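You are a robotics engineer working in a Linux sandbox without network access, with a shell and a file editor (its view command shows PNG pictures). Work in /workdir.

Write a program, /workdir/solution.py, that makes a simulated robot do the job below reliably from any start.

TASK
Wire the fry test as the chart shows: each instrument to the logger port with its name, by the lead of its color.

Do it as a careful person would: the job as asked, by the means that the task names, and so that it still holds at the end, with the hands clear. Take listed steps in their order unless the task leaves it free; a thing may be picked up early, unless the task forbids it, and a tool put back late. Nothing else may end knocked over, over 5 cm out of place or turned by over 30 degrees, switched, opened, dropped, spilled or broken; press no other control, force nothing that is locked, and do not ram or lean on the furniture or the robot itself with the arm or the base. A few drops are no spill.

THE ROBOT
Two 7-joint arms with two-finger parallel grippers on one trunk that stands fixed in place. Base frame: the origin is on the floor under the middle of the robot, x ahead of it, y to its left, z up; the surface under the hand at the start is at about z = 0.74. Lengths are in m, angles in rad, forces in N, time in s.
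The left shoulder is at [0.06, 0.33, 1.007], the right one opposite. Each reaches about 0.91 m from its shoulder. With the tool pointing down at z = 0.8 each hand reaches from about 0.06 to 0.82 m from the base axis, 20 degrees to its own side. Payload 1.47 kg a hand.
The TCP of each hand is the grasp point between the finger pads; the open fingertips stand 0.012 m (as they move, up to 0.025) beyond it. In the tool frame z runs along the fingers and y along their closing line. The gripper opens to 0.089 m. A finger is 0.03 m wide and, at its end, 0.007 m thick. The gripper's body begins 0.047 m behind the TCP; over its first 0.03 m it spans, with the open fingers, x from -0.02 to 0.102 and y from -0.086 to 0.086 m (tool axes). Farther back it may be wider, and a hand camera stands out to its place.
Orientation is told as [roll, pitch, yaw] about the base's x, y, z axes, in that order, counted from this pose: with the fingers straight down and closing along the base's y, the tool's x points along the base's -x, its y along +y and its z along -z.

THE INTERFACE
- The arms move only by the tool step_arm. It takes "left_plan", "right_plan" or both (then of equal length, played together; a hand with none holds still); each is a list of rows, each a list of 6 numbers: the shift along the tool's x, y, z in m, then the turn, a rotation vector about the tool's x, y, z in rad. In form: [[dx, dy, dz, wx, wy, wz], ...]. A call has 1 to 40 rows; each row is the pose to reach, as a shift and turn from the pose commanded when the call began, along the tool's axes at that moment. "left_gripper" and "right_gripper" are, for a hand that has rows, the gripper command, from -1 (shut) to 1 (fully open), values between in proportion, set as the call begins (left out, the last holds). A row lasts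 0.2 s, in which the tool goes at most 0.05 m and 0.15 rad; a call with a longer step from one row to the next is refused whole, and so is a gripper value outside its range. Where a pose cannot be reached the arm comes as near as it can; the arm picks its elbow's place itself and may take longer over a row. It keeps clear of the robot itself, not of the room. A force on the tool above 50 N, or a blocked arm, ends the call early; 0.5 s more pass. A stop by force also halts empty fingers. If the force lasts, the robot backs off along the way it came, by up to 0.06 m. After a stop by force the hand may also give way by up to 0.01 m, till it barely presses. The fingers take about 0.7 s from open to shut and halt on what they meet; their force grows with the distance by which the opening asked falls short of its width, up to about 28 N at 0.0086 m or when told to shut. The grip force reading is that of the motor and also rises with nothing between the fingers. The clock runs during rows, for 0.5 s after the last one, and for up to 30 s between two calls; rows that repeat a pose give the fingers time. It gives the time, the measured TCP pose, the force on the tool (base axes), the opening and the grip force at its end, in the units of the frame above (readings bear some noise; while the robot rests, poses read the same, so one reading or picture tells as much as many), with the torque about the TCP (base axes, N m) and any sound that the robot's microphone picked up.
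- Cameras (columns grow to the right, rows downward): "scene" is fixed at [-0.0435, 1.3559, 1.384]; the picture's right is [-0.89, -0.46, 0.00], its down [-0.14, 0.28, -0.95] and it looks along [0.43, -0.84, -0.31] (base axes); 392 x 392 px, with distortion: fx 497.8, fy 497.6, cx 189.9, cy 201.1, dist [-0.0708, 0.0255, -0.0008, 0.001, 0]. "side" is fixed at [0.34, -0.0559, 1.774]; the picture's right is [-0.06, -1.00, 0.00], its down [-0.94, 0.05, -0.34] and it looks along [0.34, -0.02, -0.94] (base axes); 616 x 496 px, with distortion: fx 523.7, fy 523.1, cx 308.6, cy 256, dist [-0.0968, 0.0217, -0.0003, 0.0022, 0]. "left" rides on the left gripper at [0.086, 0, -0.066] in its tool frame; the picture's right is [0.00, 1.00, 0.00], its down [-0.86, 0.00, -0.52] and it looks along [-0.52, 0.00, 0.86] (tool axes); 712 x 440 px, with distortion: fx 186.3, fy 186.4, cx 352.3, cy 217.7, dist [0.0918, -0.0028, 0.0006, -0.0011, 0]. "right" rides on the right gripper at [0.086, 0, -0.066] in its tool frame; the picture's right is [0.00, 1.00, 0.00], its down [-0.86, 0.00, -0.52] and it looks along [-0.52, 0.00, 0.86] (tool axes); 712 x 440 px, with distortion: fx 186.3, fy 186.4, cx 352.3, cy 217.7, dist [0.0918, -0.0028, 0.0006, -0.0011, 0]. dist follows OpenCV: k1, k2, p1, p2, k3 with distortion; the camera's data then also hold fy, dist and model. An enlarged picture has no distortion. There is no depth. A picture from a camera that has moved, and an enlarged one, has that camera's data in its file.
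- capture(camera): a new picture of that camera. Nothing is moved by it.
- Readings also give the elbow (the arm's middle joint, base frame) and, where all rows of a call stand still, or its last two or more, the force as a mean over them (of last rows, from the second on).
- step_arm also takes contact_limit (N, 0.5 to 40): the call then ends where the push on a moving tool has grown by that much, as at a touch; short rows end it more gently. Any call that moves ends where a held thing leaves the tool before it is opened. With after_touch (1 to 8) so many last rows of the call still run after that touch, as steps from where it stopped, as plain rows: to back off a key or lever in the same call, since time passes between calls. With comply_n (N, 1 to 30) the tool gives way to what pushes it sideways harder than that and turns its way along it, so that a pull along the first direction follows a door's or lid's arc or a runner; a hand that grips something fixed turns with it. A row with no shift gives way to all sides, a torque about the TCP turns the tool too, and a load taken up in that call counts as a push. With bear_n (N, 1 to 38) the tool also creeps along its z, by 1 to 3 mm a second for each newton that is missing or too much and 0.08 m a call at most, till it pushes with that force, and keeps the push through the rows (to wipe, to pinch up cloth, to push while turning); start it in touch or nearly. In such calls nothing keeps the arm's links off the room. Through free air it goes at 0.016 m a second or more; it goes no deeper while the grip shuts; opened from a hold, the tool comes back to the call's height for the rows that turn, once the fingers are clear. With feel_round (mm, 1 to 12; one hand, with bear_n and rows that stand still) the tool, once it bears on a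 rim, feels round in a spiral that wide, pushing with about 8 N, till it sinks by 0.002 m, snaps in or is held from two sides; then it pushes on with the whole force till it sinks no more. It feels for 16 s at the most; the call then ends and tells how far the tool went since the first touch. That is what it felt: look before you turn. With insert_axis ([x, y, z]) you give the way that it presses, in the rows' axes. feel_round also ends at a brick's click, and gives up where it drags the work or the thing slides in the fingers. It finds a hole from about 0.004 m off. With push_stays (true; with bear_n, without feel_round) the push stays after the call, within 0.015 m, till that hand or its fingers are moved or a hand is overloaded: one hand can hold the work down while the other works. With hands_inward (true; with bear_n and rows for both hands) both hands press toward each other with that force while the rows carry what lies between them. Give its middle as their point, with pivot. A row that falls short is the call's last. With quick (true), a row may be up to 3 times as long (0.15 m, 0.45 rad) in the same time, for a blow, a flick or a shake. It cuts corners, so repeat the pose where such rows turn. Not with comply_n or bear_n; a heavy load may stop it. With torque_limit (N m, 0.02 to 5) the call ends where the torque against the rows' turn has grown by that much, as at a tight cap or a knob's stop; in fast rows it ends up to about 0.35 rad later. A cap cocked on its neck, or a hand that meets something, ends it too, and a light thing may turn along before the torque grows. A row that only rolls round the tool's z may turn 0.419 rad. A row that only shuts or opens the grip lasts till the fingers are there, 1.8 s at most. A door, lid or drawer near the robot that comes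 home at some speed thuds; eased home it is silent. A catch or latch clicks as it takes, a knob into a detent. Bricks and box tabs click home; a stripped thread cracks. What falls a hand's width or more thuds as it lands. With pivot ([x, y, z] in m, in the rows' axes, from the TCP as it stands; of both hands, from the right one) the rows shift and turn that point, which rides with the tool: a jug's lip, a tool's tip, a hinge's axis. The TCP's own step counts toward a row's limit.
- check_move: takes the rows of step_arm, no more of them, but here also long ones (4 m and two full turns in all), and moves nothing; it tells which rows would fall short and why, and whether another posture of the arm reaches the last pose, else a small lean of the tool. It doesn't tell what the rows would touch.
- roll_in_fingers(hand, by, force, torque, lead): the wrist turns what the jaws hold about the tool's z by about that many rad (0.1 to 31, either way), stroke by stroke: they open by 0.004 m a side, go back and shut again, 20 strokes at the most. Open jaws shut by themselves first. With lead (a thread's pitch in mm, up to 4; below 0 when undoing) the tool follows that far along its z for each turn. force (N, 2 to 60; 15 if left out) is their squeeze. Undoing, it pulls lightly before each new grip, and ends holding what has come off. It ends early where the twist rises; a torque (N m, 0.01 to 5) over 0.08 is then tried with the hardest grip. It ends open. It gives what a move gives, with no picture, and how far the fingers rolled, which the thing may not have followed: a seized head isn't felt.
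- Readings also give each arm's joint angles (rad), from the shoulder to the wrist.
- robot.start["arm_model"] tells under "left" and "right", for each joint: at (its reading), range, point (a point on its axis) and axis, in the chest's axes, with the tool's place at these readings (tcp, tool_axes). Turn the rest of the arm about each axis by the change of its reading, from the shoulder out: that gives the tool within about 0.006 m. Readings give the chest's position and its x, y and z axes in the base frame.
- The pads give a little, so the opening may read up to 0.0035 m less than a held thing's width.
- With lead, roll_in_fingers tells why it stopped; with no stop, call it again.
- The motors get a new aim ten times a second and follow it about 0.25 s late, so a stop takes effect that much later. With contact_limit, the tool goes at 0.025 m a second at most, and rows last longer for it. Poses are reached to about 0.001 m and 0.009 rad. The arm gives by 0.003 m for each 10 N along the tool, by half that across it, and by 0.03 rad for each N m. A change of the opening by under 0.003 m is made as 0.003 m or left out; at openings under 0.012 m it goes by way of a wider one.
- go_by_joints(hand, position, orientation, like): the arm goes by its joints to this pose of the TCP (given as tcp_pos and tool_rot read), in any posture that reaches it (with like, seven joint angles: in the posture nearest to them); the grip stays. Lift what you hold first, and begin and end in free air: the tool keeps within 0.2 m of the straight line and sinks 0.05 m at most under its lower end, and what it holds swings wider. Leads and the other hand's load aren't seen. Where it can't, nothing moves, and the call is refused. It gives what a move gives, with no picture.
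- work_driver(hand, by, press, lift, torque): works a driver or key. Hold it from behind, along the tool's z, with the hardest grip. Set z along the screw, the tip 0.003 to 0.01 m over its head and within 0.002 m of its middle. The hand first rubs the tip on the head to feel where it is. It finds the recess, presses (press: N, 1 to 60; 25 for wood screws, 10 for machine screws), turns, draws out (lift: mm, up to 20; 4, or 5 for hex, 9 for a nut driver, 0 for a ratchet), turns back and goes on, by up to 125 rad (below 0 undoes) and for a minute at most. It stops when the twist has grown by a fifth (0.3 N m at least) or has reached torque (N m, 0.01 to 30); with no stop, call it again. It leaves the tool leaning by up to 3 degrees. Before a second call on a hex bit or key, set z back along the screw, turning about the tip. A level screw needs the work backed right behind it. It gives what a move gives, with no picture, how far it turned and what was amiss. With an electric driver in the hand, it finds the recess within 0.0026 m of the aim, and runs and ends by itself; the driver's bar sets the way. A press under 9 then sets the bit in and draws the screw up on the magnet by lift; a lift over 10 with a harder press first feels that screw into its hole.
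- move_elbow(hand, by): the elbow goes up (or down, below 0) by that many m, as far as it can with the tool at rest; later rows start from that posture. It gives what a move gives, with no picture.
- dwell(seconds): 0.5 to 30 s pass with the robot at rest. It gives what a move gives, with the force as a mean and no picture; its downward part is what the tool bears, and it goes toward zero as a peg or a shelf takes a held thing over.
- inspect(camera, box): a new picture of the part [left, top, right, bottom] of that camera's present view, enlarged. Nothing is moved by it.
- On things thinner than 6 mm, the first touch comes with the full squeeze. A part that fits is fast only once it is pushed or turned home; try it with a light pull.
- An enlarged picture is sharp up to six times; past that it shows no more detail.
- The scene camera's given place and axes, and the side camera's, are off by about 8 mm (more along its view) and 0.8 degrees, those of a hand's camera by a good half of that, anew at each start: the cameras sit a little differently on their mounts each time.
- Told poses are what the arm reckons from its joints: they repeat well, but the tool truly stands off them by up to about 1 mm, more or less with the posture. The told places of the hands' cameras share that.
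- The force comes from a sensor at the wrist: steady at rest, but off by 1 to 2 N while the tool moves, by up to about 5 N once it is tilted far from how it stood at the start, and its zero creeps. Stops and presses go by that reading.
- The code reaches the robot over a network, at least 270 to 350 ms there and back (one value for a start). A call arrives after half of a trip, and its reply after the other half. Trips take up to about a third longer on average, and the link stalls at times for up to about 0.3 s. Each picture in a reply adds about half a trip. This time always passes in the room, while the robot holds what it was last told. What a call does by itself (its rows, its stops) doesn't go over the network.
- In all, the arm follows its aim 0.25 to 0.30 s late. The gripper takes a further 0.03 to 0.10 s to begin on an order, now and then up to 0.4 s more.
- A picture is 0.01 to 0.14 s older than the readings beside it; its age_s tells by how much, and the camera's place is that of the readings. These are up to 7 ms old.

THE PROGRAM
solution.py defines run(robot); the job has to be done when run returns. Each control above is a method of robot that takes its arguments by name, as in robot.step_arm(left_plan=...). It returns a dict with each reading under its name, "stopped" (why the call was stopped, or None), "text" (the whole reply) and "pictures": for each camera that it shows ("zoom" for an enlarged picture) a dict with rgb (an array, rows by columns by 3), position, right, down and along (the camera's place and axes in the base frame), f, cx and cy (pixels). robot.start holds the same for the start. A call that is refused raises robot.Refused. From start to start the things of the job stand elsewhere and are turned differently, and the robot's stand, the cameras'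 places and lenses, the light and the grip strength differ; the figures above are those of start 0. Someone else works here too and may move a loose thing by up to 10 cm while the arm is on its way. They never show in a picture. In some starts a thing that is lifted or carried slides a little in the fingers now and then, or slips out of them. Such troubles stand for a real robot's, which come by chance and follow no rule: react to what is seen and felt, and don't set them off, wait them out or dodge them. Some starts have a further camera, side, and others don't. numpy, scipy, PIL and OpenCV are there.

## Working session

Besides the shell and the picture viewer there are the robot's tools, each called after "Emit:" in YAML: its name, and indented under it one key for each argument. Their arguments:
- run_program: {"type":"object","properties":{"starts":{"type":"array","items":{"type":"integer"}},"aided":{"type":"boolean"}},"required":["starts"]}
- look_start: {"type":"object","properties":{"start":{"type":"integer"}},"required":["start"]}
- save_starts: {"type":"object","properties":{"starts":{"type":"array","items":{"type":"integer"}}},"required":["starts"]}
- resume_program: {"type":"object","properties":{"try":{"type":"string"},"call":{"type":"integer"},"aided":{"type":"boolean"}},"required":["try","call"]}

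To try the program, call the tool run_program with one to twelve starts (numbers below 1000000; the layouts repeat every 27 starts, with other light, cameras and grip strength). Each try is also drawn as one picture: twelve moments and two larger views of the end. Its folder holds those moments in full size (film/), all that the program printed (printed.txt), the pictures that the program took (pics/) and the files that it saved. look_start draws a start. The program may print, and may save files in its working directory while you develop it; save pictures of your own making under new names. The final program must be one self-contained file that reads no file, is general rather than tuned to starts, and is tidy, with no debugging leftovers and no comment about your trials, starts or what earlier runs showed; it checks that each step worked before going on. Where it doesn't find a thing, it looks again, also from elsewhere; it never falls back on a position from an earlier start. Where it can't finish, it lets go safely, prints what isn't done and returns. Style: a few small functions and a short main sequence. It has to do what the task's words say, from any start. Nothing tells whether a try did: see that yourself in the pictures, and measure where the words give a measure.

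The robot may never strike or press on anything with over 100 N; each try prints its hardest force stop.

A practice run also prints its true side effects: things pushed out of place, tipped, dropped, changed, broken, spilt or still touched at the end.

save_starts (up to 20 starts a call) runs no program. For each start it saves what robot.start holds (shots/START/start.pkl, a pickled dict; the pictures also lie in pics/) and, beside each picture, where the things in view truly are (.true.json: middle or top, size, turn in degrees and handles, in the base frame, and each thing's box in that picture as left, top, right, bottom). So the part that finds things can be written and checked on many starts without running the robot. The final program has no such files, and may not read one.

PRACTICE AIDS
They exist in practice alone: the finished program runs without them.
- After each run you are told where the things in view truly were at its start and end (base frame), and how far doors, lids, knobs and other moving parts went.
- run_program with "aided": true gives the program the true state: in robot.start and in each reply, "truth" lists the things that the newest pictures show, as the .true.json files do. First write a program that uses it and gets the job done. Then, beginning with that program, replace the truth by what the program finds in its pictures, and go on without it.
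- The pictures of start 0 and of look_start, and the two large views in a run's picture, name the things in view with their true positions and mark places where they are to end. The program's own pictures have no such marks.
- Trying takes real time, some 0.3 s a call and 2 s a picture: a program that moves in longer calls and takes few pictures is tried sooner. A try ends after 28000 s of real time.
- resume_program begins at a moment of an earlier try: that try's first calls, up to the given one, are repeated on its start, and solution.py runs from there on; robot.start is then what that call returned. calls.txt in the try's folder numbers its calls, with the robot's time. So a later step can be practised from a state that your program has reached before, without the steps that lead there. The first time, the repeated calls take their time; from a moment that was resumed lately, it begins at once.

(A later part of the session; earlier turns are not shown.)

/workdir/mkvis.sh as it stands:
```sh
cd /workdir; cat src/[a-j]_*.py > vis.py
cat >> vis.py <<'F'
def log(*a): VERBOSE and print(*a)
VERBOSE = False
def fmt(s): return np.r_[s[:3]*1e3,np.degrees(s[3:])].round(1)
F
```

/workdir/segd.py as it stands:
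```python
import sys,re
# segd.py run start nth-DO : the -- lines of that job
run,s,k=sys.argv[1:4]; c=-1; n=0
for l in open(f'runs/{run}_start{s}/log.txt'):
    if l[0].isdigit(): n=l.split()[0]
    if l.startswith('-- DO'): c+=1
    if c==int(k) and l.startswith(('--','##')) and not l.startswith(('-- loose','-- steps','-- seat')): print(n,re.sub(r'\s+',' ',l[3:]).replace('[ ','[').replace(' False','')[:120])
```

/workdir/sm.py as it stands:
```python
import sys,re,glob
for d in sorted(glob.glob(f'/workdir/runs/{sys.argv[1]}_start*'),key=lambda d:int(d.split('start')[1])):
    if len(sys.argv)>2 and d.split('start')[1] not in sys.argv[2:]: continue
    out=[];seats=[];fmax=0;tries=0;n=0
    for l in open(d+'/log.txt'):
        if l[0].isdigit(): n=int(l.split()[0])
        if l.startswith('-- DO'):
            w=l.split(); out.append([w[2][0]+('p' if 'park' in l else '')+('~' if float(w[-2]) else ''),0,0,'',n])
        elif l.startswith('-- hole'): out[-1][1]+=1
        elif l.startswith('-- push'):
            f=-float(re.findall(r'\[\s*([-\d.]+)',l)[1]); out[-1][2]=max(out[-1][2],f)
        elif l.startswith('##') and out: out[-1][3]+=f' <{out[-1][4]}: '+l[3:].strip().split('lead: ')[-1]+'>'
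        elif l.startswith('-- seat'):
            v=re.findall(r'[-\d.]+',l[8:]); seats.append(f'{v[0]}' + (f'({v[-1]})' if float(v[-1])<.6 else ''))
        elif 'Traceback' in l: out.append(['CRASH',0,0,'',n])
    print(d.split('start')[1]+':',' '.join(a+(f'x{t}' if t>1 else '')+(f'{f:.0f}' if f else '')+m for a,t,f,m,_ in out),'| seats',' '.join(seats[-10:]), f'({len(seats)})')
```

Emit:
run_program:
  starts: [1007,2045,3312,48211,59023,77777,123456,250001,387654,512345,700003,999331]

```text
start 1007: the program ran to its end; ended at 1038 s after 591 calls; force stops 0; side effects: none; picture: runs/015_start1007/film.png
truly, at the start (base frame, m): yellow lead middle [0.568, 0.328, 0.743]; yellow plug middle [0.661, 0.477, 0.746], turned -94.0 degrees; yellow plug middle [0.64, 0.167, 0.746], turned -94.0 degrees; red lead middle [0.523, 0.262, 0.744]; red plug middle [0.616, 0.341, 0.747], turned -113.0 degrees; red plug middle [0.529, 0.14, 0.746], turned -113.0 degrees; green lead middle [0.607, -0.106, 0.743]; green plug middle [0.651, 0.013, 0.746], turned -85.0 degrees; green plug middle [0.67, -0.216, 0.746], turned -85.0 degrees; white lead middle [0.55, -0.116, 0.743]; white plug middle [0.592, 0.058, 0.746], turned -77.0 degrees; white plug middle [0.663, -0.256, 0.745], turned -77.0 degrees; blue lead middle [0.565, -0.11, 0.744]; blue plug middle [0.674, 0.054, 0.745], turned -91.0 degrees; blue plug middle [0.666, -0.364, 0.745], turned -91.0 degrees
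truly, at the end (base frame, m): yellow lead middle [0.589, 0.284, 0.758]; yellow plug middle [0.703, 0.37, 0.777], turned -90.0 degrees; yellow plug middle [0.703, 0.204, 0.776], turned -90.0 degrees; red lead middle [0.621, 0.224, 0.765]; red plug middle [0.703, 0.285, 0.776], turned -91.0 degrees; red plug middle [0.703, 0.162, 0.776], turned -89.0 degrees; green lead middle [0.624, 0.04, 0.768]; green plug middle [0.703, 0.12, 0.776], turned -91.0 degrees; green plug middle [0.703, -0.045, 0.776], turned -89.0 degrees; white lead middle [0.589, -0.02, 0.756]; white plug middle [0.7, 0.078, 0.776], turned -91.0 degrees; white plug middle [0.7, -0.135, 0.776], turned -89.0 degrees; blue lead middle [0.589, -0.03, 0.756]; blue plug middle [0.7, 0.036, 0.776], turned -91.0 degrees; blue plug middle [0.7, -0.225, 0.776], turned -90.0 degrees

start 2045: the program ran to its end; ended at 815 s after 472 calls; force stops 0; side effects: none; picture: runs/015_start2045/film.png
truly, at the start (base frame, m): yellow lead middle [0.547, 0.276, 0.743]; yellow plug middle [0.63, 0.431, 0.746], turned -90.0 degrees; yellow plug middle [0.628, 0.121, 0.746], turned -90.0 degrees; red lead middle [0.616, 0.278, 0.743]; red plug middle [0.674, 0.385, 0.746], turned -93.0 degrees; red plug middle [0.664, 0.166, 0.746], turned -93.0 degrees; green lead middle [0.592, -0.155, 0.743]; green plug middle [0.656, -0.045, 0.746], turned -95.0 degrees; green plug middle [0.636, -0.274, 0.746], turned -95.0 degrees; white lead middle [0.558, -0.159, 0.743]; white plug middle [0.636, 0.003, 0.745], turned -89.0 degrees; white plug middle [0.639, -0.319, 0.745], turned -89.0 degrees; blue lead middle [0.493, -0.157, 0.733]; blue plug middle [0.588, 0.057, 0.745], turned -87.0 degrees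; blue plug middle [0.613, -0.36, 0.745], turned -87.0 degrees
truly, at the end (base frame, m): yellow lead middle [0.589, 0.235, 0.757]; yellow plug middle [0.703, 0.32, 0.776], turned -90.0 degrees; yellow plug middle [0.703, 0.154, 0.776], turned -90.0 degrees; red lead middle [0.621, 0.171, 0.764]; red plug middle [0.703, 0.235, 0.776], turned -91.0 degrees; red plug middle [0.703, 0.112, 0.776], turned -89.0 degrees; green lead middle [0.624, -0.011, 0.766]; green plug middle [0.703, 0.07, 0.776], turned -91.0 degrees; green plug middle [0.703, -0.095, 0.776], turned -90.0 degrees; white lead middle [0.591, -0.078, 0.757]; white plug middle [0.7, 0.028, 0.776], turned -91.0 degrees; white plug middle [0.7, -0.185, 0.777], turned -90.0 degrees; blue lead middle [0.556, -0.151, 0.753]; blue plug middle [0.7, -0.014, 0.776], turned -90.0 degrees; blue plug middle [0.7, -0.275, 0.777], turned -91.0 degrees

start 3312: the program ran to its end; ended at 1232 s after 681 calls; force stops 0; side effects: none; picture: runs/015_start3312/film.png
truly, at the start (base frame, m): yellow lead middle [0.579, 0.208, 0.743]; yellow plug middle [0.675, 0.36, 0.746], turned -88.0 degrees; yellow plug middle [0.657, 0.05, 0.746], turned -93.0 degrees; red lead middle [0.569, 0.167, 0.744]; red plug middle [0.664, 0.238, 0.746], turned -120.0 degrees; red plug middle [0.575, 0.046, 0.746], turned -112.0 degrees; green lead middle [0.609, -0.196, 0.743]; green plug middle [0.654, -0.078, 0.746], turned -85.0 degrees; green plug middle [0.672, -0.307, 0.746], turned -85.0 degrees; white lead middle [0.537, -0.211, 0.743]; white plug middle [0.59, -0.04, 0.746], turned -80.0 degrees; white plug middle [0.642, -0.356, 0.745], turned -80.0 degrees; blue lead middle [0.542, -0.229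, 0.743]; blue plug middle [0.664, -0.013, 0.745], turned -88.0 degrees; blue plug middle [0.637, -0.43, 0.745], turned -90.0 degrees
truly, at the end (base frame, m): yellow lead middle [0.589, 0.183, 0.757]; yellow plug middle [0.703, 0.27, 0.776], turned -90.0 degrees; yellow plug middle [0.703, 0.104, 0.776], turned -90.0 degrees; red lead middle [0.621, 0.121, 0.764]; red plug middle [0.703, 0.185, 0.776], turned -91.0 degrees; red plug middle [0.703, 0.062, 0.776], turned -89.0 degrees; green lead middle [0.625, -0.062, 0.762]; green plug middle [0.703, 0.02, 0.776], turned -90.0 degrees; green plug middle [0.703, -0.145, 0.776], turned -90.0 degrees; white lead middle [0.599, -0.142, 0.756]; white plug middle [0.7, -0.021, 0.776], turned -92.0 degrees; white plug middle [0.7, -0.235, 0.776], turned -90.0 degrees; blue lead middle [0.61, -0.159, 0.757]; blue plug middle [0.744, -0.037, 0.817], turned -128.0 degrees; blue plug middle [0.7, -0.325, 0.777], turned -90.0 degrees

start 48211: the program ran to its end; ended at 817 s after 468 calls; force stops 0; side effects: none; picture: runs/015_start48211/film.png
truly, at the start (base frame, m): yellow lead middle [0.551, 0.179, 0.743]; yellow plug middle [0.649, 0.325, 0.746], turned -96.0 degrees; yellow plug middle [0.617, 0.017, 0.746], turned -96.0 degrees; red lead middle [0.586, 0.183, 0.743]; red plug middle [0.673, 0.269, 0.746], turned -109.0 degrees; red plug middle [0.6, 0.062, 0.746], turned -109.0 degrees; green lead middle [0.558, -0.248, 0.743]; green plug middle [0.597, -0.127, 0.746], turned -83.0 degrees; green plug middle [0.625, -0.355, 0.746], turned -83.0 degrees; white lead middle [0.54, -0.224, 0.744]; white plug middle [0.666, -0.091, 0.745], turned -102.0 degrees; white plug middle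 [0.58, -0.398, 0.746], turned -104.0 degrees; blue lead middle [0.555, -0.238, 0.743]; blue plug middle [0.667, -0.032, 0.745], turned -90.0 degrees; blue plug middle [0.657, -0.45, 0.745], turned -92.0 degrees
truly, at the end (base frame, m): yellow lead middle [0.589, 0.135, 0.757]; yellow plug middle [0.703, 0.22, 0.777], turned -90.0 degrees; yellow plug middle [0.703, 0.054, 0.776], turned -90.0 degrees; red lead middle [0.621, 0.071, 0.764]; red plug middle [0.703, 0.135, 0.776], turned -91.0 degrees; red plug middle [0.703, 0.012, 0.776], turned -89.0 degrees; green lead middle [0.624, -0.111, 0.766]; green plug middle [0.703, -0.03, 0.776], turned -91.0 degrees; green plug middle [0.703, -0.195, 0.776], turned -90.0 degrees; white lead middle [0.591, -0.179, 0.757]; white plug middle [0.7, -0.072, 0.776], turned -90.0 degrees; white plug middle [0.7, -0.285, 0.777], turned -90.0 degrees; blue lead middle [0.559, -0.239, 0.754]; blue plug middle [0.7, -0.114, 0.776], turned -91.0 degrees; blue plug middle [0.7, -0.375, 0.777], turned -90.0 degrees

start 59023: the program ran to its end; ended at 781 s after 442 calls; force stops 0; side effects: none; picture: runs/015_start59023/film.png
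truly, at the start (base frame, m): yellow lead middle [0.565, 0.258, 0.743]; yellow plug middle [0.624, 0.423, 0.746], turned -82.0 degrees; yellow plug middle [0.669, 0.116, 0.746], turned -82.0 degrees; red lead middle [0.649, 0.338, 0.743]; red plug middle [0.745, 0.414, 0.746], turned -116.0 degrees; red plug middle [0.65, 0.215, 0.746], turned -116.0 degrees; green lead middle [0.605, -0.16, 0.743]; green plug middle [0.664, -0.048, 0.746], turned -92.0 degrees; green plug middle [0.654, -0.278, 0.746], turned -92.0 degrees; white lead middle [0.535, -0.154, 0.743]; white plug middle [0.626, 0.001, 0.745], turned -94.0 degrees; white plug middle [0.602, -0.32, 0.745], turned -94.0 degrees; blue lead middle [0.524, -0.142, 0.743]; blue plug middle [0.646, 0.059, 0.745], turned -94.0 degrees; blue plug middle [0.617, -0.358, 0.745], turned -94.0 degrees
truly, at the end (base frame, m): yellow lead middle [0.589, 0.235, 0.757]; yellow plug middle [0.703, 0.32, 0.776], turned -90.0 degrees; yellow plug middle [0.703, 0.154, 0.776], turned -90.0 degrees; red lead middle [0.621, 0.171, 0.764]; red plug middle [0.703, 0.235, 0.776], turned -90.0 degrees; red plug middle [0.703, 0.112, 0.776], turned -89.0 degrees; green lead middle [0.624, -0.011, 0.766]; green plug middle [0.703, 0.07, 0.776], turned -91.0 degrees; green plug middle [0.703, -0.095, 0.776], turned -89.0 degrees; white lead middle [0.591, -0.08, 0.757]; white plug middle [0.7, 0.028, 0.776], turned -91.0 degrees; white plug middle [0.7, -0.185, 0.777], turned -90.0 degrees; blue lead middle [0.556, -0.149, 0.753]; blue plug middle [0.7, -0.014, 0.776], turned -91.0 degrees; blue plug middle [0.7, -0.275, 0.776], turned -89.0 degrees; wiring chart middle [0.979, 0.117, 0.873], turned -84.0 degrees

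start 77777: the program ran to its end; ended at 870 s after 463 calls; force stops 0; side effects: none; picture: runs/015_start77777/film.png
truly, at the start (base frame, m): yellow lead middle [0.517, 0.235, 0.743]; yellow plug middle [0.627, 0.372, 0.746], turned -101.0 degrees; yellow plug middle [0.569, 0.067, 0.746], turned -101.0 degrees; red lead middle [0.584, 0.18, 0.743]; red plug middle [0.602, 0.301, 0.746], turned -73.0 degrees; red plug middle [0.668, 0.091, 0.746], turned -73.0 degrees; green lead middle [0.597, -0.194, 0.743]; green plug middle [0.662, -0.085, 0.746], turned -95.0 degrees; green plug middle [0.64, -0.314, 0.746], turned -95.0 degrees; white lead middle [0.555, -0.212, 0.743]; white plug middle [0.63, -0.048, 0.745], turned -88.0 degrees; white plug middle [0.639, -0.37, 0.745], turned -88.0 degrees; blue lead middle [0.517, -0.19, 0.743]; blue plug middle [0.644, 0.007, 0.745], turned -96.0 degrees; blue plug middle [0.603, -0.409, 0.745], turned -96.0 degrees
truly, at the end (base frame, m): yellow lead middle [0.589, 0.184, 0.758]; yellow plug middle [0.703, 0.27, 0.776], turned -91.0 degrees; yellow plug middle [0.703, 0.104, 0.776], turned -90.0 degrees; red lead middle [0.635, 0.144, 0.762]; red plug middle [0.703, 0.185, 0.776], turned -90.0 degrees; red plug middle [0.703, 0.062, 0.776], turned -89.0 degrees; green lead middle [0.624, -0.061, 0.767]; green plug middle [0.703, 0.02, 0.776], turned -91.0 degrees; green plug middle [0.703, -0.145, 0.776], turned -89.0 degrees; white lead middle [0.591, -0.127, 0.756]; white plug middle [0.7, -0.022, 0.776], turned -91.0 degrees; white plug middle [0.7, -0.235, 0.776], turned -90.0 degrees; blue lead middle [0.556, -0.199, 0.753]; blue plug middle [0.7, -0.064, 0.776], turned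 -91.0 degrees; blue plug middle [0.7, -0.325, 0.777], turned -90.0 degrees

start 123456: the program ran to its end; ended at 875 s after 496 calls; force stops 0; side effects: none; picture: runs/015_start123456/film.png
truly, at the start (base frame, m): yellow lead middle [0.608, 0.235, 0.743]; yellow plug middle [0.739, 0.351, 0.746], turned -111.0 degrees; yellow plug middle [0.625, 0.064, 0.746], turned -110.0 degrees; red lead middle [0.597, 0.211, 0.744]; red plug middle [0.652, 0.318, 0.747], turned -95.0 degrees; red plug middle [0.646, 0.092, 0.746], turned -101.0 degrees; green lead middle [0.587, -0.2, 0.743]; green plug middle [0.617, -0.076, 0.746], turned -78.0 degrees; green plug middle [0.663, -0.302, 0.746], turned -78.0 degrees; white lead middle [0.558, -0.2, 0.743]; white plug middle [0.638, -0.039, 0.745], turned -90.0 degrees; white plug middle [0.638, -0.361, 0.745], turned -90.0 degrees; blue lead middle [0.476, -0.175, 0.726]; blue plug middle [0.626, 0.003, 0.745], turned -103.0 degrees; blue plug middle [0.531, -0.404, 0.746], turned -105.0 degrees
truly, at the end (base frame, m): yellow lead middle [0.589, 0.186, 0.756]; yellow plug middle [0.703, 0.27, 0.776], turned -91.0 degrees; yellow plug middle [0.703, 0.104, 0.776], turned -90.0 degrees; red lead middle [0.621, 0.122, 0.764]; red plug middle [0.703, 0.185, 0.776], turned -91.0 degrees; red plug middle [0.703, 0.062, 0.776], turned -89.0 degrees; green lead middle [0.623, -0.061, 0.768]; green plug middle [0.703, 0.02, 0.776], turned -91.0 degrees; green plug middle [0.703, -0.145, 0.776], turned -89.0 degrees; white lead middle [0.591, -0.127, 0.757]; white plug middle [0.7, -0.022, 0.776], turned -91.0 degrees; white plug middle [0.7, -0.235, 0.776], turned -90.0 degrees; blue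 lead middle [0.556, -0.19, 0.754]; blue plug middle [0.7, -0.064, 0.776], turned -91.0 degrees; blue plug middle [0.7, -0.325, 0.777], turned -90.0 degrees

start 250001: the program ran to its end; ended at 1120 s after 631 calls; force stops 0; side effects: none; picture: runs/015_start250001/film.png
truly, at the start (base frame, m): yellow lead middle [0.568, 0.328, 0.743]; yellow plug middle [0.661, 0.477, 0.746], turned -94.0 degrees; yellow plug middle [0.64, 0.167, 0.746], turned -94.0 degrees; red lead middle [0.523, 0.262, 0.744]; red plug middle [0.616, 0.341, 0.747], turned -113.0 degrees; red plug middle [0.529, 0.14, 0.746], turned -113.0 degrees; green lead middle [0.607, -0.106, 0.743]; green plug middle [0.651, 0.013, 0.746], turned -85.0 degrees; green plug middle [0.67, -0.216, 0.746], turned -85.0 degrees; white lead middle [0.55, -0.116, 0.743]; white plug middle [0.592, 0.058, 0.746], turned -77.0 degrees; white plug middle [0.663, -0.256, 0.745], turned -77.0 degrees; blue lead middle [0.565, -0.11, 0.744]; blue plug middle [0.674, 0.054, 0.745], turned -91.0 degrees; blue plug middle [0.666, -0.364, 0.745], turned -91.0 degrees
truly, at the end (base frame, m): yellow lead middle [0.589, 0.284, 0.757]; yellow plug middle [0.703, 0.37, 0.777], turned -91.0 degrees; yellow plug middle [0.703, 0.204, 0.776], turned -89.0 degrees; red lead middle [0.621, 0.223, 0.764]; red plug middle [0.703, 0.285, 0.776], turned -91.0 degrees; red plug middle [0.703, 0.162, 0.776], turned -89.0 degrees; green lead middle [0.624, 0.04, 0.767]; green plug middle [0.703, 0.12, 0.776], turned -91.0 degrees; green plug middle [0.703, -0.045, 0.776], turned -89.0 degrees; white lead middle [0.59, -0.019, 0.757]; white plug middle [0.7, 0.078, 0.776], turned -91.0 degrees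; white plug middle [0.7, -0.135, 0.777], turned -90.0 degrees; blue lead middle [0.59, -0.027, 0.757]; blue plug middle [0.7, 0.037, 0.776], turned -93.0 degrees; blue plug middle [0.7, -0.225, 0.776], turned -89.0 degrees

start 387654: the program ran to its end; ended at 852 s after 460 calls; force stops 0; side effects: none; picture: runs/015_start387654/film.png
truly, at the start (base frame, m): yellow lead middle [0.553, 0.206, 0.743]; yellow plug middle [0.638, 0.36, 0.746], turned -91.0 degrees; yellow plug middle [0.634, 0.05, 0.746], turned -91.0 degrees; red lead middle [0.603, 0.194, 0.743]; red plug middle [0.661, 0.302, 0.746], turned -92.0 degrees; red plug middle [0.653, 0.082, 0.746], turned -92.0 degrees; green lead middle [0.605, -0.197, 0.743]; green plug middle [0.66, -0.082, 0.746], turned -90.0 degrees; green plug middle [0.659, -0.312, 0.746], turned -90.0 degrees; white lead middle [0.566, -0.206, 0.743]; white plug middle [0.62, -0.035, 0.745], turned -82.0 degrees; white plug middle [0.668, -0.354, 0.745], turned -82.0 degrees; blue lead middle [0.539, -0.203, 0.743]; blue plug middle [0.628, 0.014, 0.745], turned -85.0 degrees; blue plug middle [0.663, -0.402, 0.745], turned -85.0 degrees
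truly, at the end (base frame, m): yellow lead middle [0.589, 0.185, 0.756]; yellow plug middle [0.703, 0.27, 0.776], turned -90.0 degrees; yellow plug middle [0.703, 0.104, 0.776], turned -90.0 degrees; red lead middle [0.621, 0.121, 0.764]; red plug middle [0.703, 0.185, 0.776], turned -91.0 degrees; red plug middle [0.703, 0.062, 0.776], turned -89.0 degrees; green lead middle [0.624, -0.061, 0.766]; green plug middle [0.703, 0.02, 0.776], turned -91.0 degrees; green plug middle [0.703, -0.145, 0.776], turned -90.0 degrees; white lead middle [0.591, -0.132, 0.757]; white plug middle [0.7, -0.022, 0.776], turned -90.0 degrees; white plug middle [0.7, -0.235, 0.777], turned -90.0 degrees; blue lead middle [0.556, -0.201, 0.753]; blue plug middle [0.7, -0.064, 0.776], turned -90.0 degrees; blue plug middle [0.7, -0.325, 0.776], turned -90.0 degrees

start 512345: the program ran to its end; ended at 828 s after 472 calls; force stops 0; side effects: none; picture: runs/015_start512345/film.png
truly, at the start (base frame, m): yellow lead middle [0.547, 0.276, 0.743]; yellow plug middle [0.63, 0.431, 0.746], turned -90.0 degrees; yellow plug middle [0.628, 0.121, 0.746], turned -90.0 degrees; red lead middle [0.616, 0.278, 0.743]; red plug middle [0.674, 0.385, 0.746], turned -93.0 degrees; red plug middle [0.664, 0.166, 0.746], turned -93.0 degrees; green lead middle [0.592, -0.155, 0.743]; green plug middle [0.656, -0.045, 0.746], turned -95.0 degrees; green plug middle [0.636, -0.274, 0.746], turned -95.0 degrees; white lead middle [0.558, -0.159, 0.743]; white plug middle [0.636, 0.003, 0.745], turned -89.0 degrees; white plug middle [0.639, -0.319, 0.745], turned -89.0 degrees; blue lead middle [0.493, -0.157, 0.733]; blue plug middle [0.588, 0.057, 0.745], turned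 -87.0 degrees; blue plug middle [0.613, -0.36, 0.745], turned -87.0 degrees
truly, at the end (base frame, m): yellow lead middle [0.589, 0.235, 0.757]; yellow plug middle [0.703, 0.32, 0.776], turned -90.0 degrees; yellow plug middle [0.703, 0.154, 0.776], turned -90.0 degrees; red lead middle [0.621, 0.171, 0.764]; red plug middle [0.703, 0.235, 0.776], turned -90.0 degrees; red plug middle [0.703, 0.112, 0.776], turned -89.0 degrees; green lead middle [0.624, -0.011, 0.766]; green plug middle [0.703, 0.07, 0.776], turned -91.0 degrees; green plug middle [0.703, -0.095, 0.776], turned -89.0 degrees; white lead middle [0.591, -0.078, 0.758]; white plug middle [0.7, 0.028, 0.776], turned -91.0 degrees; white plug middle [0.7, -0.185, 0.777], turned -90.0 degrees; blue lead middle [0.556, -0.15, 0.753]; blue plug middle [0.7, -0.014, 0.776], turned -90.0 degrees; blue plug middle [0.7, -0.275, 0.777], turned -90.0 degrees

start 700003: the program ran to its end; ended at 816 s after 435 calls; force stops 0; side effects: none; picture: runs/015_start700003/film.png
truly, at the start (base frame, m): yellow lead middle [0.565, 0.258, 0.743]; yellow plug middle [0.624, 0.423, 0.746], turned -82.0 degrees; yellow plug middle [0.669, 0.116, 0.746], turned -82.0 degrees; red lead middle [0.649, 0.338, 0.743]; red plug middle [0.745, 0.414, 0.746], turned -116.0 degrees; red plug middle [0.65, 0.215, 0.746], turned -116.0 degrees; green lead middle [0.605, -0.16, 0.743]; green plug middle [0.664, -0.048, 0.746], turned -92.0 degrees; green plug middle [0.654, -0.278, 0.746], turned -92.0 degrees; white lead middle [0.535, -0.154, 0.743]; white plug middle [0.626, 0.001, 0.745], turned -94.0 degrees; white plug middle [0.602, -0.32, 0.745], turned -94.0 degrees; blue lead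 middle [0.524, -0.142, 0.743]; blue plug middle [0.646, 0.059, 0.745], turned -94.0 degrees; blue plug middle [0.617, -0.358, 0.745], turned -94.0 degrees
truly, at the end (base frame, m): yellow lead middle [0.588, 0.235, 0.756]; yellow plug middle [0.703, 0.32, 0.776], turned -89.0 degrees; yellow plug middle [0.703, 0.154, 0.776], turned -90.0 degrees; red lead middle [0.621, 0.171, 0.764]; red plug middle [0.703, 0.235, 0.776], turned -90.0 degrees; red plug middle [0.703, 0.112, 0.776], turned -89.0 degrees; green lead middle [0.624, -0.011, 0.766]; green plug middle [0.703, 0.07, 0.776], turned -91.0 degrees; green plug middle [0.703, -0.095, 0.776], turned -90.0 degrees; white lead middle [0.591, -0.081, 0.757]; white plug middle [0.7, 0.028, 0.776], turned -91.0 degrees; white plug middle [0.7, -0.185, 0.777], turned -90.0 degrees; blue lead middle [0.556, -0.151, 0.753]; blue plug middle [0.7, -0.014, 0.776], turned -91.0 degrees; blue plug middle [0.7, -0.275, 0.777], turned -90.0 degrees; wiring chart middle [0.979, 0.117, 0.873], turned -84.0 degrees

start 999331: the program ran to its end; ended at 895 s after 485 calls; force stops 0; side effects: none; picture: runs/015_start999331/film.png
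truly, at the start (base frame, m): yellow lead middle [0.551, 0.343, 0.743]; yellow plug middle [0.659, 0.481, 0.746], turned -100.0 degrees; yellow plug middle [0.604, 0.176, 0.746], turned -100.0 degrees; red lead middle [0.591, 0.322, 0.743]; red plug middle [0.641, 0.434, 0.746], turned -88.0 degrees; red plug middle [0.648, 0.214, 0.746], turned -88.0 degrees; green lead middle [0.596, -0.114, 0.743]; green plug middle [0.644, 0.004, 0.746], turned -87.0 degrees; green plug middle [0.656, -0.226, 0.746], turned -87.0 degrees; white lead middle [0.562, -0.125, 0.743]; white plug middle [0.606, 0.049, 0.745], turned -78.0 degrees; white plug middle [0.672, -0.266, 0.745], turned -78.0 degrees; blue lead middle [0.478, -0.093, 0.708]; blue plug middle [0.564, 0.119, 0.747], turned -81.0 degrees; blue plug middle [0.585, -0.294, 0.747], turned -92.0 degrees
truly, at the end (base frame, m): yellow lead middle [0.588, 0.285, 0.757]; yellow plug middle [0.703, 0.37, 0.777], turned -90.0 degrees; yellow plug middle [0.703, 0.204, 0.776], turned -90.0 degrees; red lead middle [0.621, 0.221, 0.764]; red plug middle [0.703, 0.285, 0.776], turned -91.0 degrees; red plug middle [0.703, 0.162, 0.776], turned -89.0 degrees; green lead middle [0.623, 0.039, 0.769]; green plug middle [0.703, 0.12, 0.776], turned -91.0 degrees; green plug middle [0.703, -0.045, 0.776], turned -89.0 degrees; white lead middle [0.591, -0.027, 0.757]; white plug middle [0.7, 0.078, 0.776], turned -91.0 degrees; white plug middle [0.7, -0.135, 0.776], turned -90.0 degrees; blue lead middle [0.555, -0.091, 0.754]; blue plug middle [0.7, 0.036, 0.776], turned -90.0 degrees; blue plug middle [0.7, -0.225, 0.777], turned -90.0 degrees
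```

```bash
cd /workdir && python3 sm.py 015 | sed 's/| seats.*//' | cut -c1-420; sh mkvis.sh; python3 mos.py 015 R 3312:2-13
```

```text
1007: yp r19 gp b14 wx223 g20 rp y <272: something is in the fingers' way> y <292: something is in the fingers' way> y <311: something is in the fingers' way> r28 y16 y23 g21 wp b24 w12 
2045: w20 rp y24 r15 gp b18 g20 r18 g26 w18 y29 b25 
3312: y20 r16 r17 y13 gp b37 <212: the fingers reach the instrument before the plug is home> wx427 g17 g18 w16 b17 <424: Not done: 1 of the blue lead's two plugs not plugged in.> 
48211: gp w15 rp y17 b17 g21 r15 g19 r21 w21 y28 b20 
59023: y22 bp w19 b14 r24 g15 r15 g13 w28 y15 b15 
77777: r16 y20 bp w22 gp b18 g19 g20 r15 w16 y18 b14 
123456: gp bp w18 b22 rp y19 r16 g27 g20 r18 w27 y15 b15 
250001: yp r19 gp b18 w22 g26 rp y <262: something is in the fingers' way> y <281: something is in the fingers' way> y <300: something is in the fingers' way> g26 y <360: something is in the fingers' way> r20 yp y15 y28 wp b22 w34 
387654: w19 rp y16 r11 gp b12 g15 g19 r16 w14 y20 b20 
512345: w15 rp y20 r18 gp b16 g16 r16 g19 w20 y27 b16 
700003: y20 bp w14 b19 r12 g16 r25 g20 w15 y16 b17 
999331: gp w24 rp y21 r15 b16 g21 g36 r16 w13 y26 bx219 
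```

View /workdir/v/a.png

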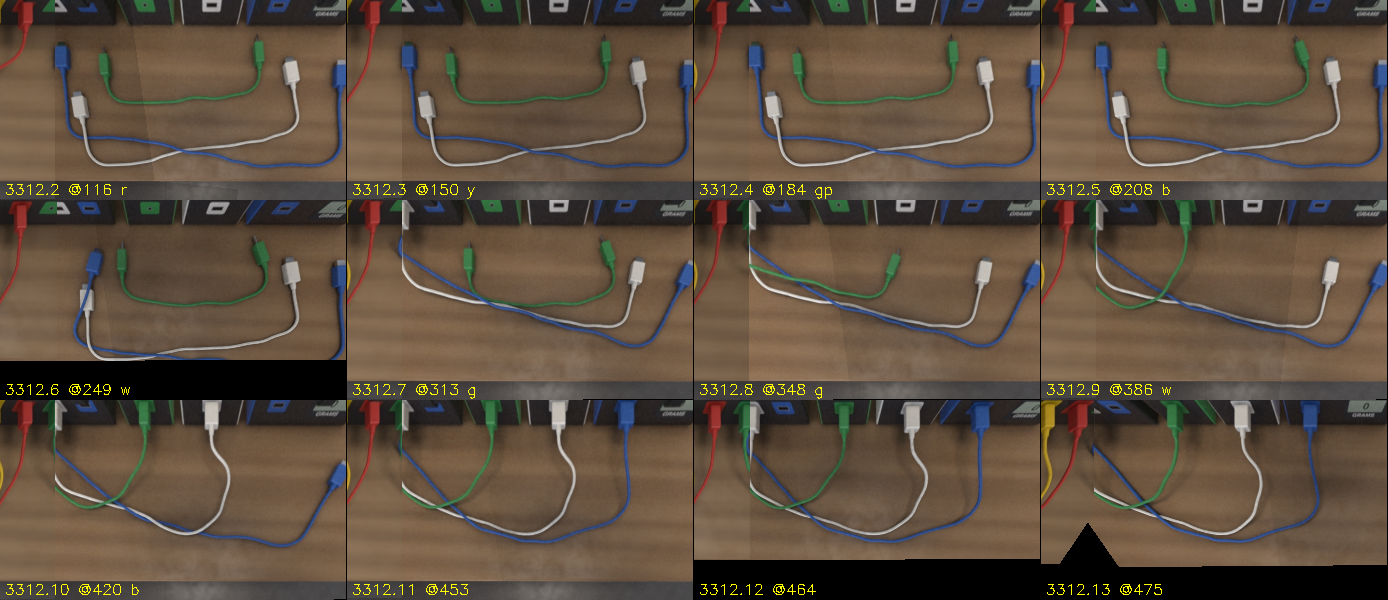

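```bash
cd /workdir && grep -E "^-- (steps)" runs/015_start3312/log.txt | sed -n 3,7p | cut -c1-190; python3 segd.py 015 3312 5; python3 segd.py 015 3312 6 | grep -v push; python3 rec.py 015 3312:215,217,223,256,258,264,273,282,292
```

```text
-- steps [(11.9, 'r', 0.19, ''), (15.5, 'r', 0.19, 'park'), (16.2, 'g', 0.02, 'park'), (16.8, 'b', -0.06, 'park'), (16.8, 'w', -0.02, '')]
-- steps [(12.7, 'y', 0.27, ''), (16.2, 'g', 0.02, 'park'), (16.8, 'b', -0.06, 'park'), (16.9, 'w', -0.02, ''), (25.7, 'b', -0.06, '')]
-- steps [(16.2, 'g', 0.02, 'park'), (16.8, 'b', -0.06, 'park'), (16.8, 'w', -0.02, ''), (25.7, 'b', -0.06, ''), (26.4, 'g', -0.14, '')]
-- steps [(13.7, 'b', -0.06, ''), (16.6, 'b', -0.06, 'park'), (16.8, 'w', -0.02, ''), (26.4, 'g', -0.14, ''), (28.0, 'w', -0.23, '')]
-- steps [(8.4, 'w', -0.02, ''), (9.1, 'b', -0.06, ''), (21.6, 'b', -0.06, 'park'), (26.4, 'g', -0.14, ''), (27.3, 'w', -0.23, '')]
212 DO blue [0.6635 -0.0137 0.7463] plug [0.7148 -0.0643 0.7769] -0.0 right 
215 look [0.2 0.4 0.3 0. -0.6 -0.4] 1.0 
217 look [0.1 -0.1 -0.2 -0. 0.2 -0. ] 1.0 
219 down [-0.4 -0.6 -0. 0. 0. 0.1] [-0.2 -0.2 -0.2] 
223 slid [1. 0.5 -0.2 0.5 -0.9 0.3] 1.0 
223 in hand [0.1 0.6 0.2 0.5 -0.2 0.3] 1.0 
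223 hole [0. 0.2034 -0.0145] 
226 push [1.9 -0.1 -0. ] [-4.9 -0.4 1.8] [-0.06 0.12 -0.03] 
227 push [2.5 0. 0.2] [-6.4 -0.3 2.2] [-0.04 0.2 -0.02] 
228 push [3.3 0.4 0.4] [-12. -2.8 4.3] [-0.01 0.18 -0. ] 
229 push [4.2 0.7 0.7] [-14.3 -1.8 3.4] [-0.04 0.08 -0.01] 
230 push [4.5 0.6 0.4] [-17.8 -1.9 4. ] [0.02 0.16 -0.02] 
231 push [4.7 0.7 0.9] [-22.3 -3.5 4.3] [0.1 0.14 -0. ] 
232 push [5.2 0.6 0.8] [-25.3 -3.4 4.5] [0.01 0.15 -0.01] 
233 push [5.5 0.6 1.1] [-31.2 -3.1 5.1] [0.05 0.02 -0.03] 
234 push [5.6 0.7 1.1] [-34.9 -3. 5.3] [0.06 0.03 -0.08] 
235 push [6.1 0.7 1.1] [-36.7 -3.2 5.1] [-0.06 0.02 -0.02] 
236 push [7.7 0.9 1.2] [-37.4 -3. 2.7] [0. -0.02 -0.02] 
237 push [12.1 0.9 3.1] [-33.8 -2.1 2.9] [-0.12 -0.15 0.27] 
241 blue lead: the fingers reach the instrument before the plug is home 
253 DO white [0.5999 -0.051 0.7478] plug [0.715 -0.0225 0.7765] -0.0 right 
256 look [-0. 0.8 -0.4 0.8 0.4 -0.1] 0.8 
258 look [0.4 -0.1 -0.8 -0.5 0.1 0. ] 0.83 
263 down [-0.2 -0.5 0.1 -0.1 0.1 0.2] [0. -0.3 -0.6] 
267 slid [-0.2 0.6 0.8 0.5 -1.9 0.2] 0.63 
267 in hand [-0. 0.6 -0.1 0.4 -0.2 0.2] 0.62 
267 hole [0. 0.511 0.4358] 
276 slid [0.5 -0.1 -0. 0.1 -0.3 0. ] 0.72 
276 in hand [0. -0.1 0.2 0. -0. -0. ] 0.72 
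276 hole [0. 0.3299 0.4443] 
285 slid [-0.7 0.3 0.6 0.1 -1.2 0.2] 0.66 
285 in hand [-0. 0.1 -0.4 -0.3 0. -0.1] 0.56 
285 hole [0. 0.4119 0.2087] 
293 slid [-0.4 0.2 1. 0.1 -1.3 0.2] 0.61 
293 in hand [0. 0. 0.1 -0.1 0.1 -0. ] 0.62 
293 hole [0. 0.463 0.2131] 
```

```bash
cd /workdir && python3 rec.py 015 3312:215,217,223,256,258,267,276,293,455; awk '/^[0-9]/ && $1>=224 && $1<=243' runs/015_start3312/log.txt | sed -E 's/^([0-9]+) [0-9.]+ step_arm[^[]*/\1 /' | cut -c1-100
```

```text
224 [0.6789, -0.0646, 0.8023] [-0.011, -0.3, 0.002] [-0.7, -0.5, -0.5] 0.018 
225 [0.6786, -0.0648, 0.802] [-0.01, -0.3, -0.007] [-0.7, -0.4, -0.8] 0.018 
226 [0.6836, -0.0645, 0.8017] [-0.01, -0.295, -0.007] [-5.6, -0.8, 1.0] 0.018 
227 [0.6846, -0.0643, 0.8023] [-0.014, -0.281, -0.004] [-7.1, -0.7, 1.4] 0.018 
228 [0.686, -0.0638, 0.803] [-0.023, -0.257, 0.0] [-12.7, -3.2, 3.5] 0.018 
229 [0.6874, -0.0633, 0.8038] [-0.023, -0.237, -0.007] [-15.0, -2.2, 2.6] 0.018 
230 [0.6881, -0.0634, 0.8038] [-0.025, -0.224, -0.003] [-18.5, -2.3, 3.2] 0.018 
231 [0.6887, -0.0634, 0.8046] [-0.024, -0.208, -0.003] [-23.0, -3.9, 3.5] 0.018 
232 [0.6897, -0.0636, 0.8049] [-0.014, -0.19, -0.009] [-26.0, -3.8, 3.7] 0.018 
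233 [0.6905, -0.0637, 0.8056] [-0.012, -0.169, -0.009] [-31.9, -3.5, 4.3] 0.018 
234 [0.6908, -0.0636, 0.8058] [-0.012, -0.162, -0.008] [-35.6, -3.4, 4.5] 0.018 
235 [0.6915, -0.0636, 0.8059] [-0.009, -0.156, -0.012] [-37.4, -3.6, 4.3] 0.018 
236 [0.6933, -0.0634, 0.8062] [-0.01, -0.149, -0.012] [-38.1, -3.4, 1.9] 0.018 
237 [0.6974, -0.0635, 0.8078] [-0.012, -0.159, -0.004] [-34.5, -2.5, 2.1] 0.018 
238 [0.6973, -0.0635, 0.8078] [-0.012, -0.157, -0.002] [-2.3, -1.3, -0.1] 0.018 
239 [0.6775, -0.0636, 0.8077] [-0.012, -0.157, -0.002] [-0.3, -0.3, -0.6] 0.018 
240 [0.6545, -0.0631, 0.8078] [-0.012, -0.157, -0.002] [0.0, -0.4, -0.5] 0.018 
241 [0.6555, -0.0633, 0.7752] [-0.012, -0.157, -0.002] [-0.2, -0.5, 0.1] 0.018 {'stopped': "stopped 
242 [0.6555, -0.0633, 0.7752] [-0.012, -0.157, -0.002] [0.0, -0.2, -0.4] 0.0268 
243 [0.6474, -0.063, 0.8192] [-0.012, -0.157, -0.002] [0.0, -0.3, -0.2] 0.0268 
```

View /workdir/v/a.png

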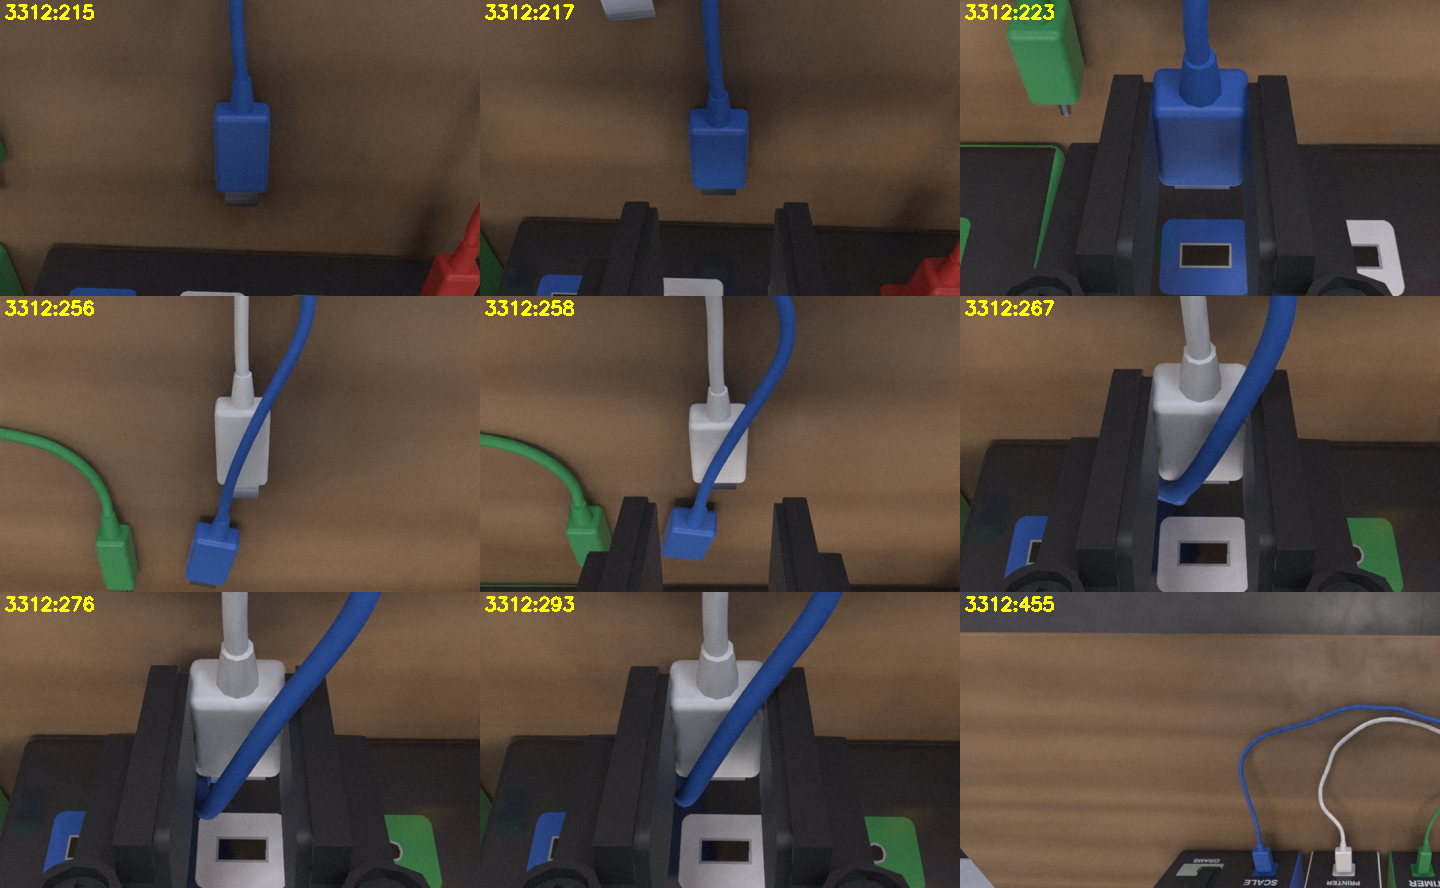

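```bash
cd /workdir && grep -E "^-- (steps)" runs/015_start1007/log.txt | sed -n '1,2p;7,12p' | cut -c1-190; python3 mos.py 015 L 1007:0-2 1007:6-12 250001:11-12 && cp v/a.png v/b.png && python3 mos.py 015 R 1007:2-5 1007:13-16 && python3 -c "
import cv2,numpy as np
a,b=cv2.imread('v/a.png'),cv2.imread('v/b.png'); cv2.imwrite('v/a.png',np.vstack([b,a[:,:b.shape[1]]]))"
```

```text
-- steps [(4.5, 'y', 0.11, 'park'), (7.2, 'g', 0.02, 'park'), (8.0, 'r', 0.19, 'park'), (13.3, 'r', 0.06, ''), (16.8, 'b', -0.06, '')]
-- steps [(1.3, 'r', 0.06, ''), (7.2, 'g', 0.02, 'park'), (8.5, 'r', 0.19, 'park'), (16.8, 'b', -0.06, ''), (16.9, 'w', -0.02, '')]
-- steps [(7.4, 'r', 0.19, 'park'), (11.4, 'g', -0.14, ''), (16.4, 'y', 0.11, ''), (18.8, 'g', -0.14, 'park'), (19.9, 'g', -0.14, 'park')]
-- steps [(4.4, 'y', 0.11, ''), (13.6, 'g', -0.14, ''), (19.8, 'w', -0.23, 'park'), (20.6, 'g', -0.14, 'park'), (22.2, 'r', 0.19, '')]
-- steps [(7.3, 'y', 0.11, ''), (11.4, 'g', -0.14, ''), (18.6, 'g', -0.14, 'park'), (19.4, 'g', -0.14, 'park'), (19.9, 'r', 0.19, '')]
-- steps [(10.4, 'y', 0.11, ''), (11.4, 'g', -0.14, ''), (17.0, 'r', 0.19, ''), (18.5, 'g', -0.14, 'park'), (19.3, 'g', -0.14, 'park')]
-- steps [(12.1, 'r', 0.19, ''), (13.3, 'y', 0.11, ''), (13.7, 'g', -0.14, ''), (19.8, 'w', -0.23, 'park'), (20.7, 'g', -0.14, 'park')]
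-- steps [(10.5, 'y', 0.11, ''), (13.6, 'g', -0.14, ''), (19.9, 'w', -0.23, 'park'), (21.0, 'g', -0.14, 'park'), (26.9, 'b', -0.32, '')]
```

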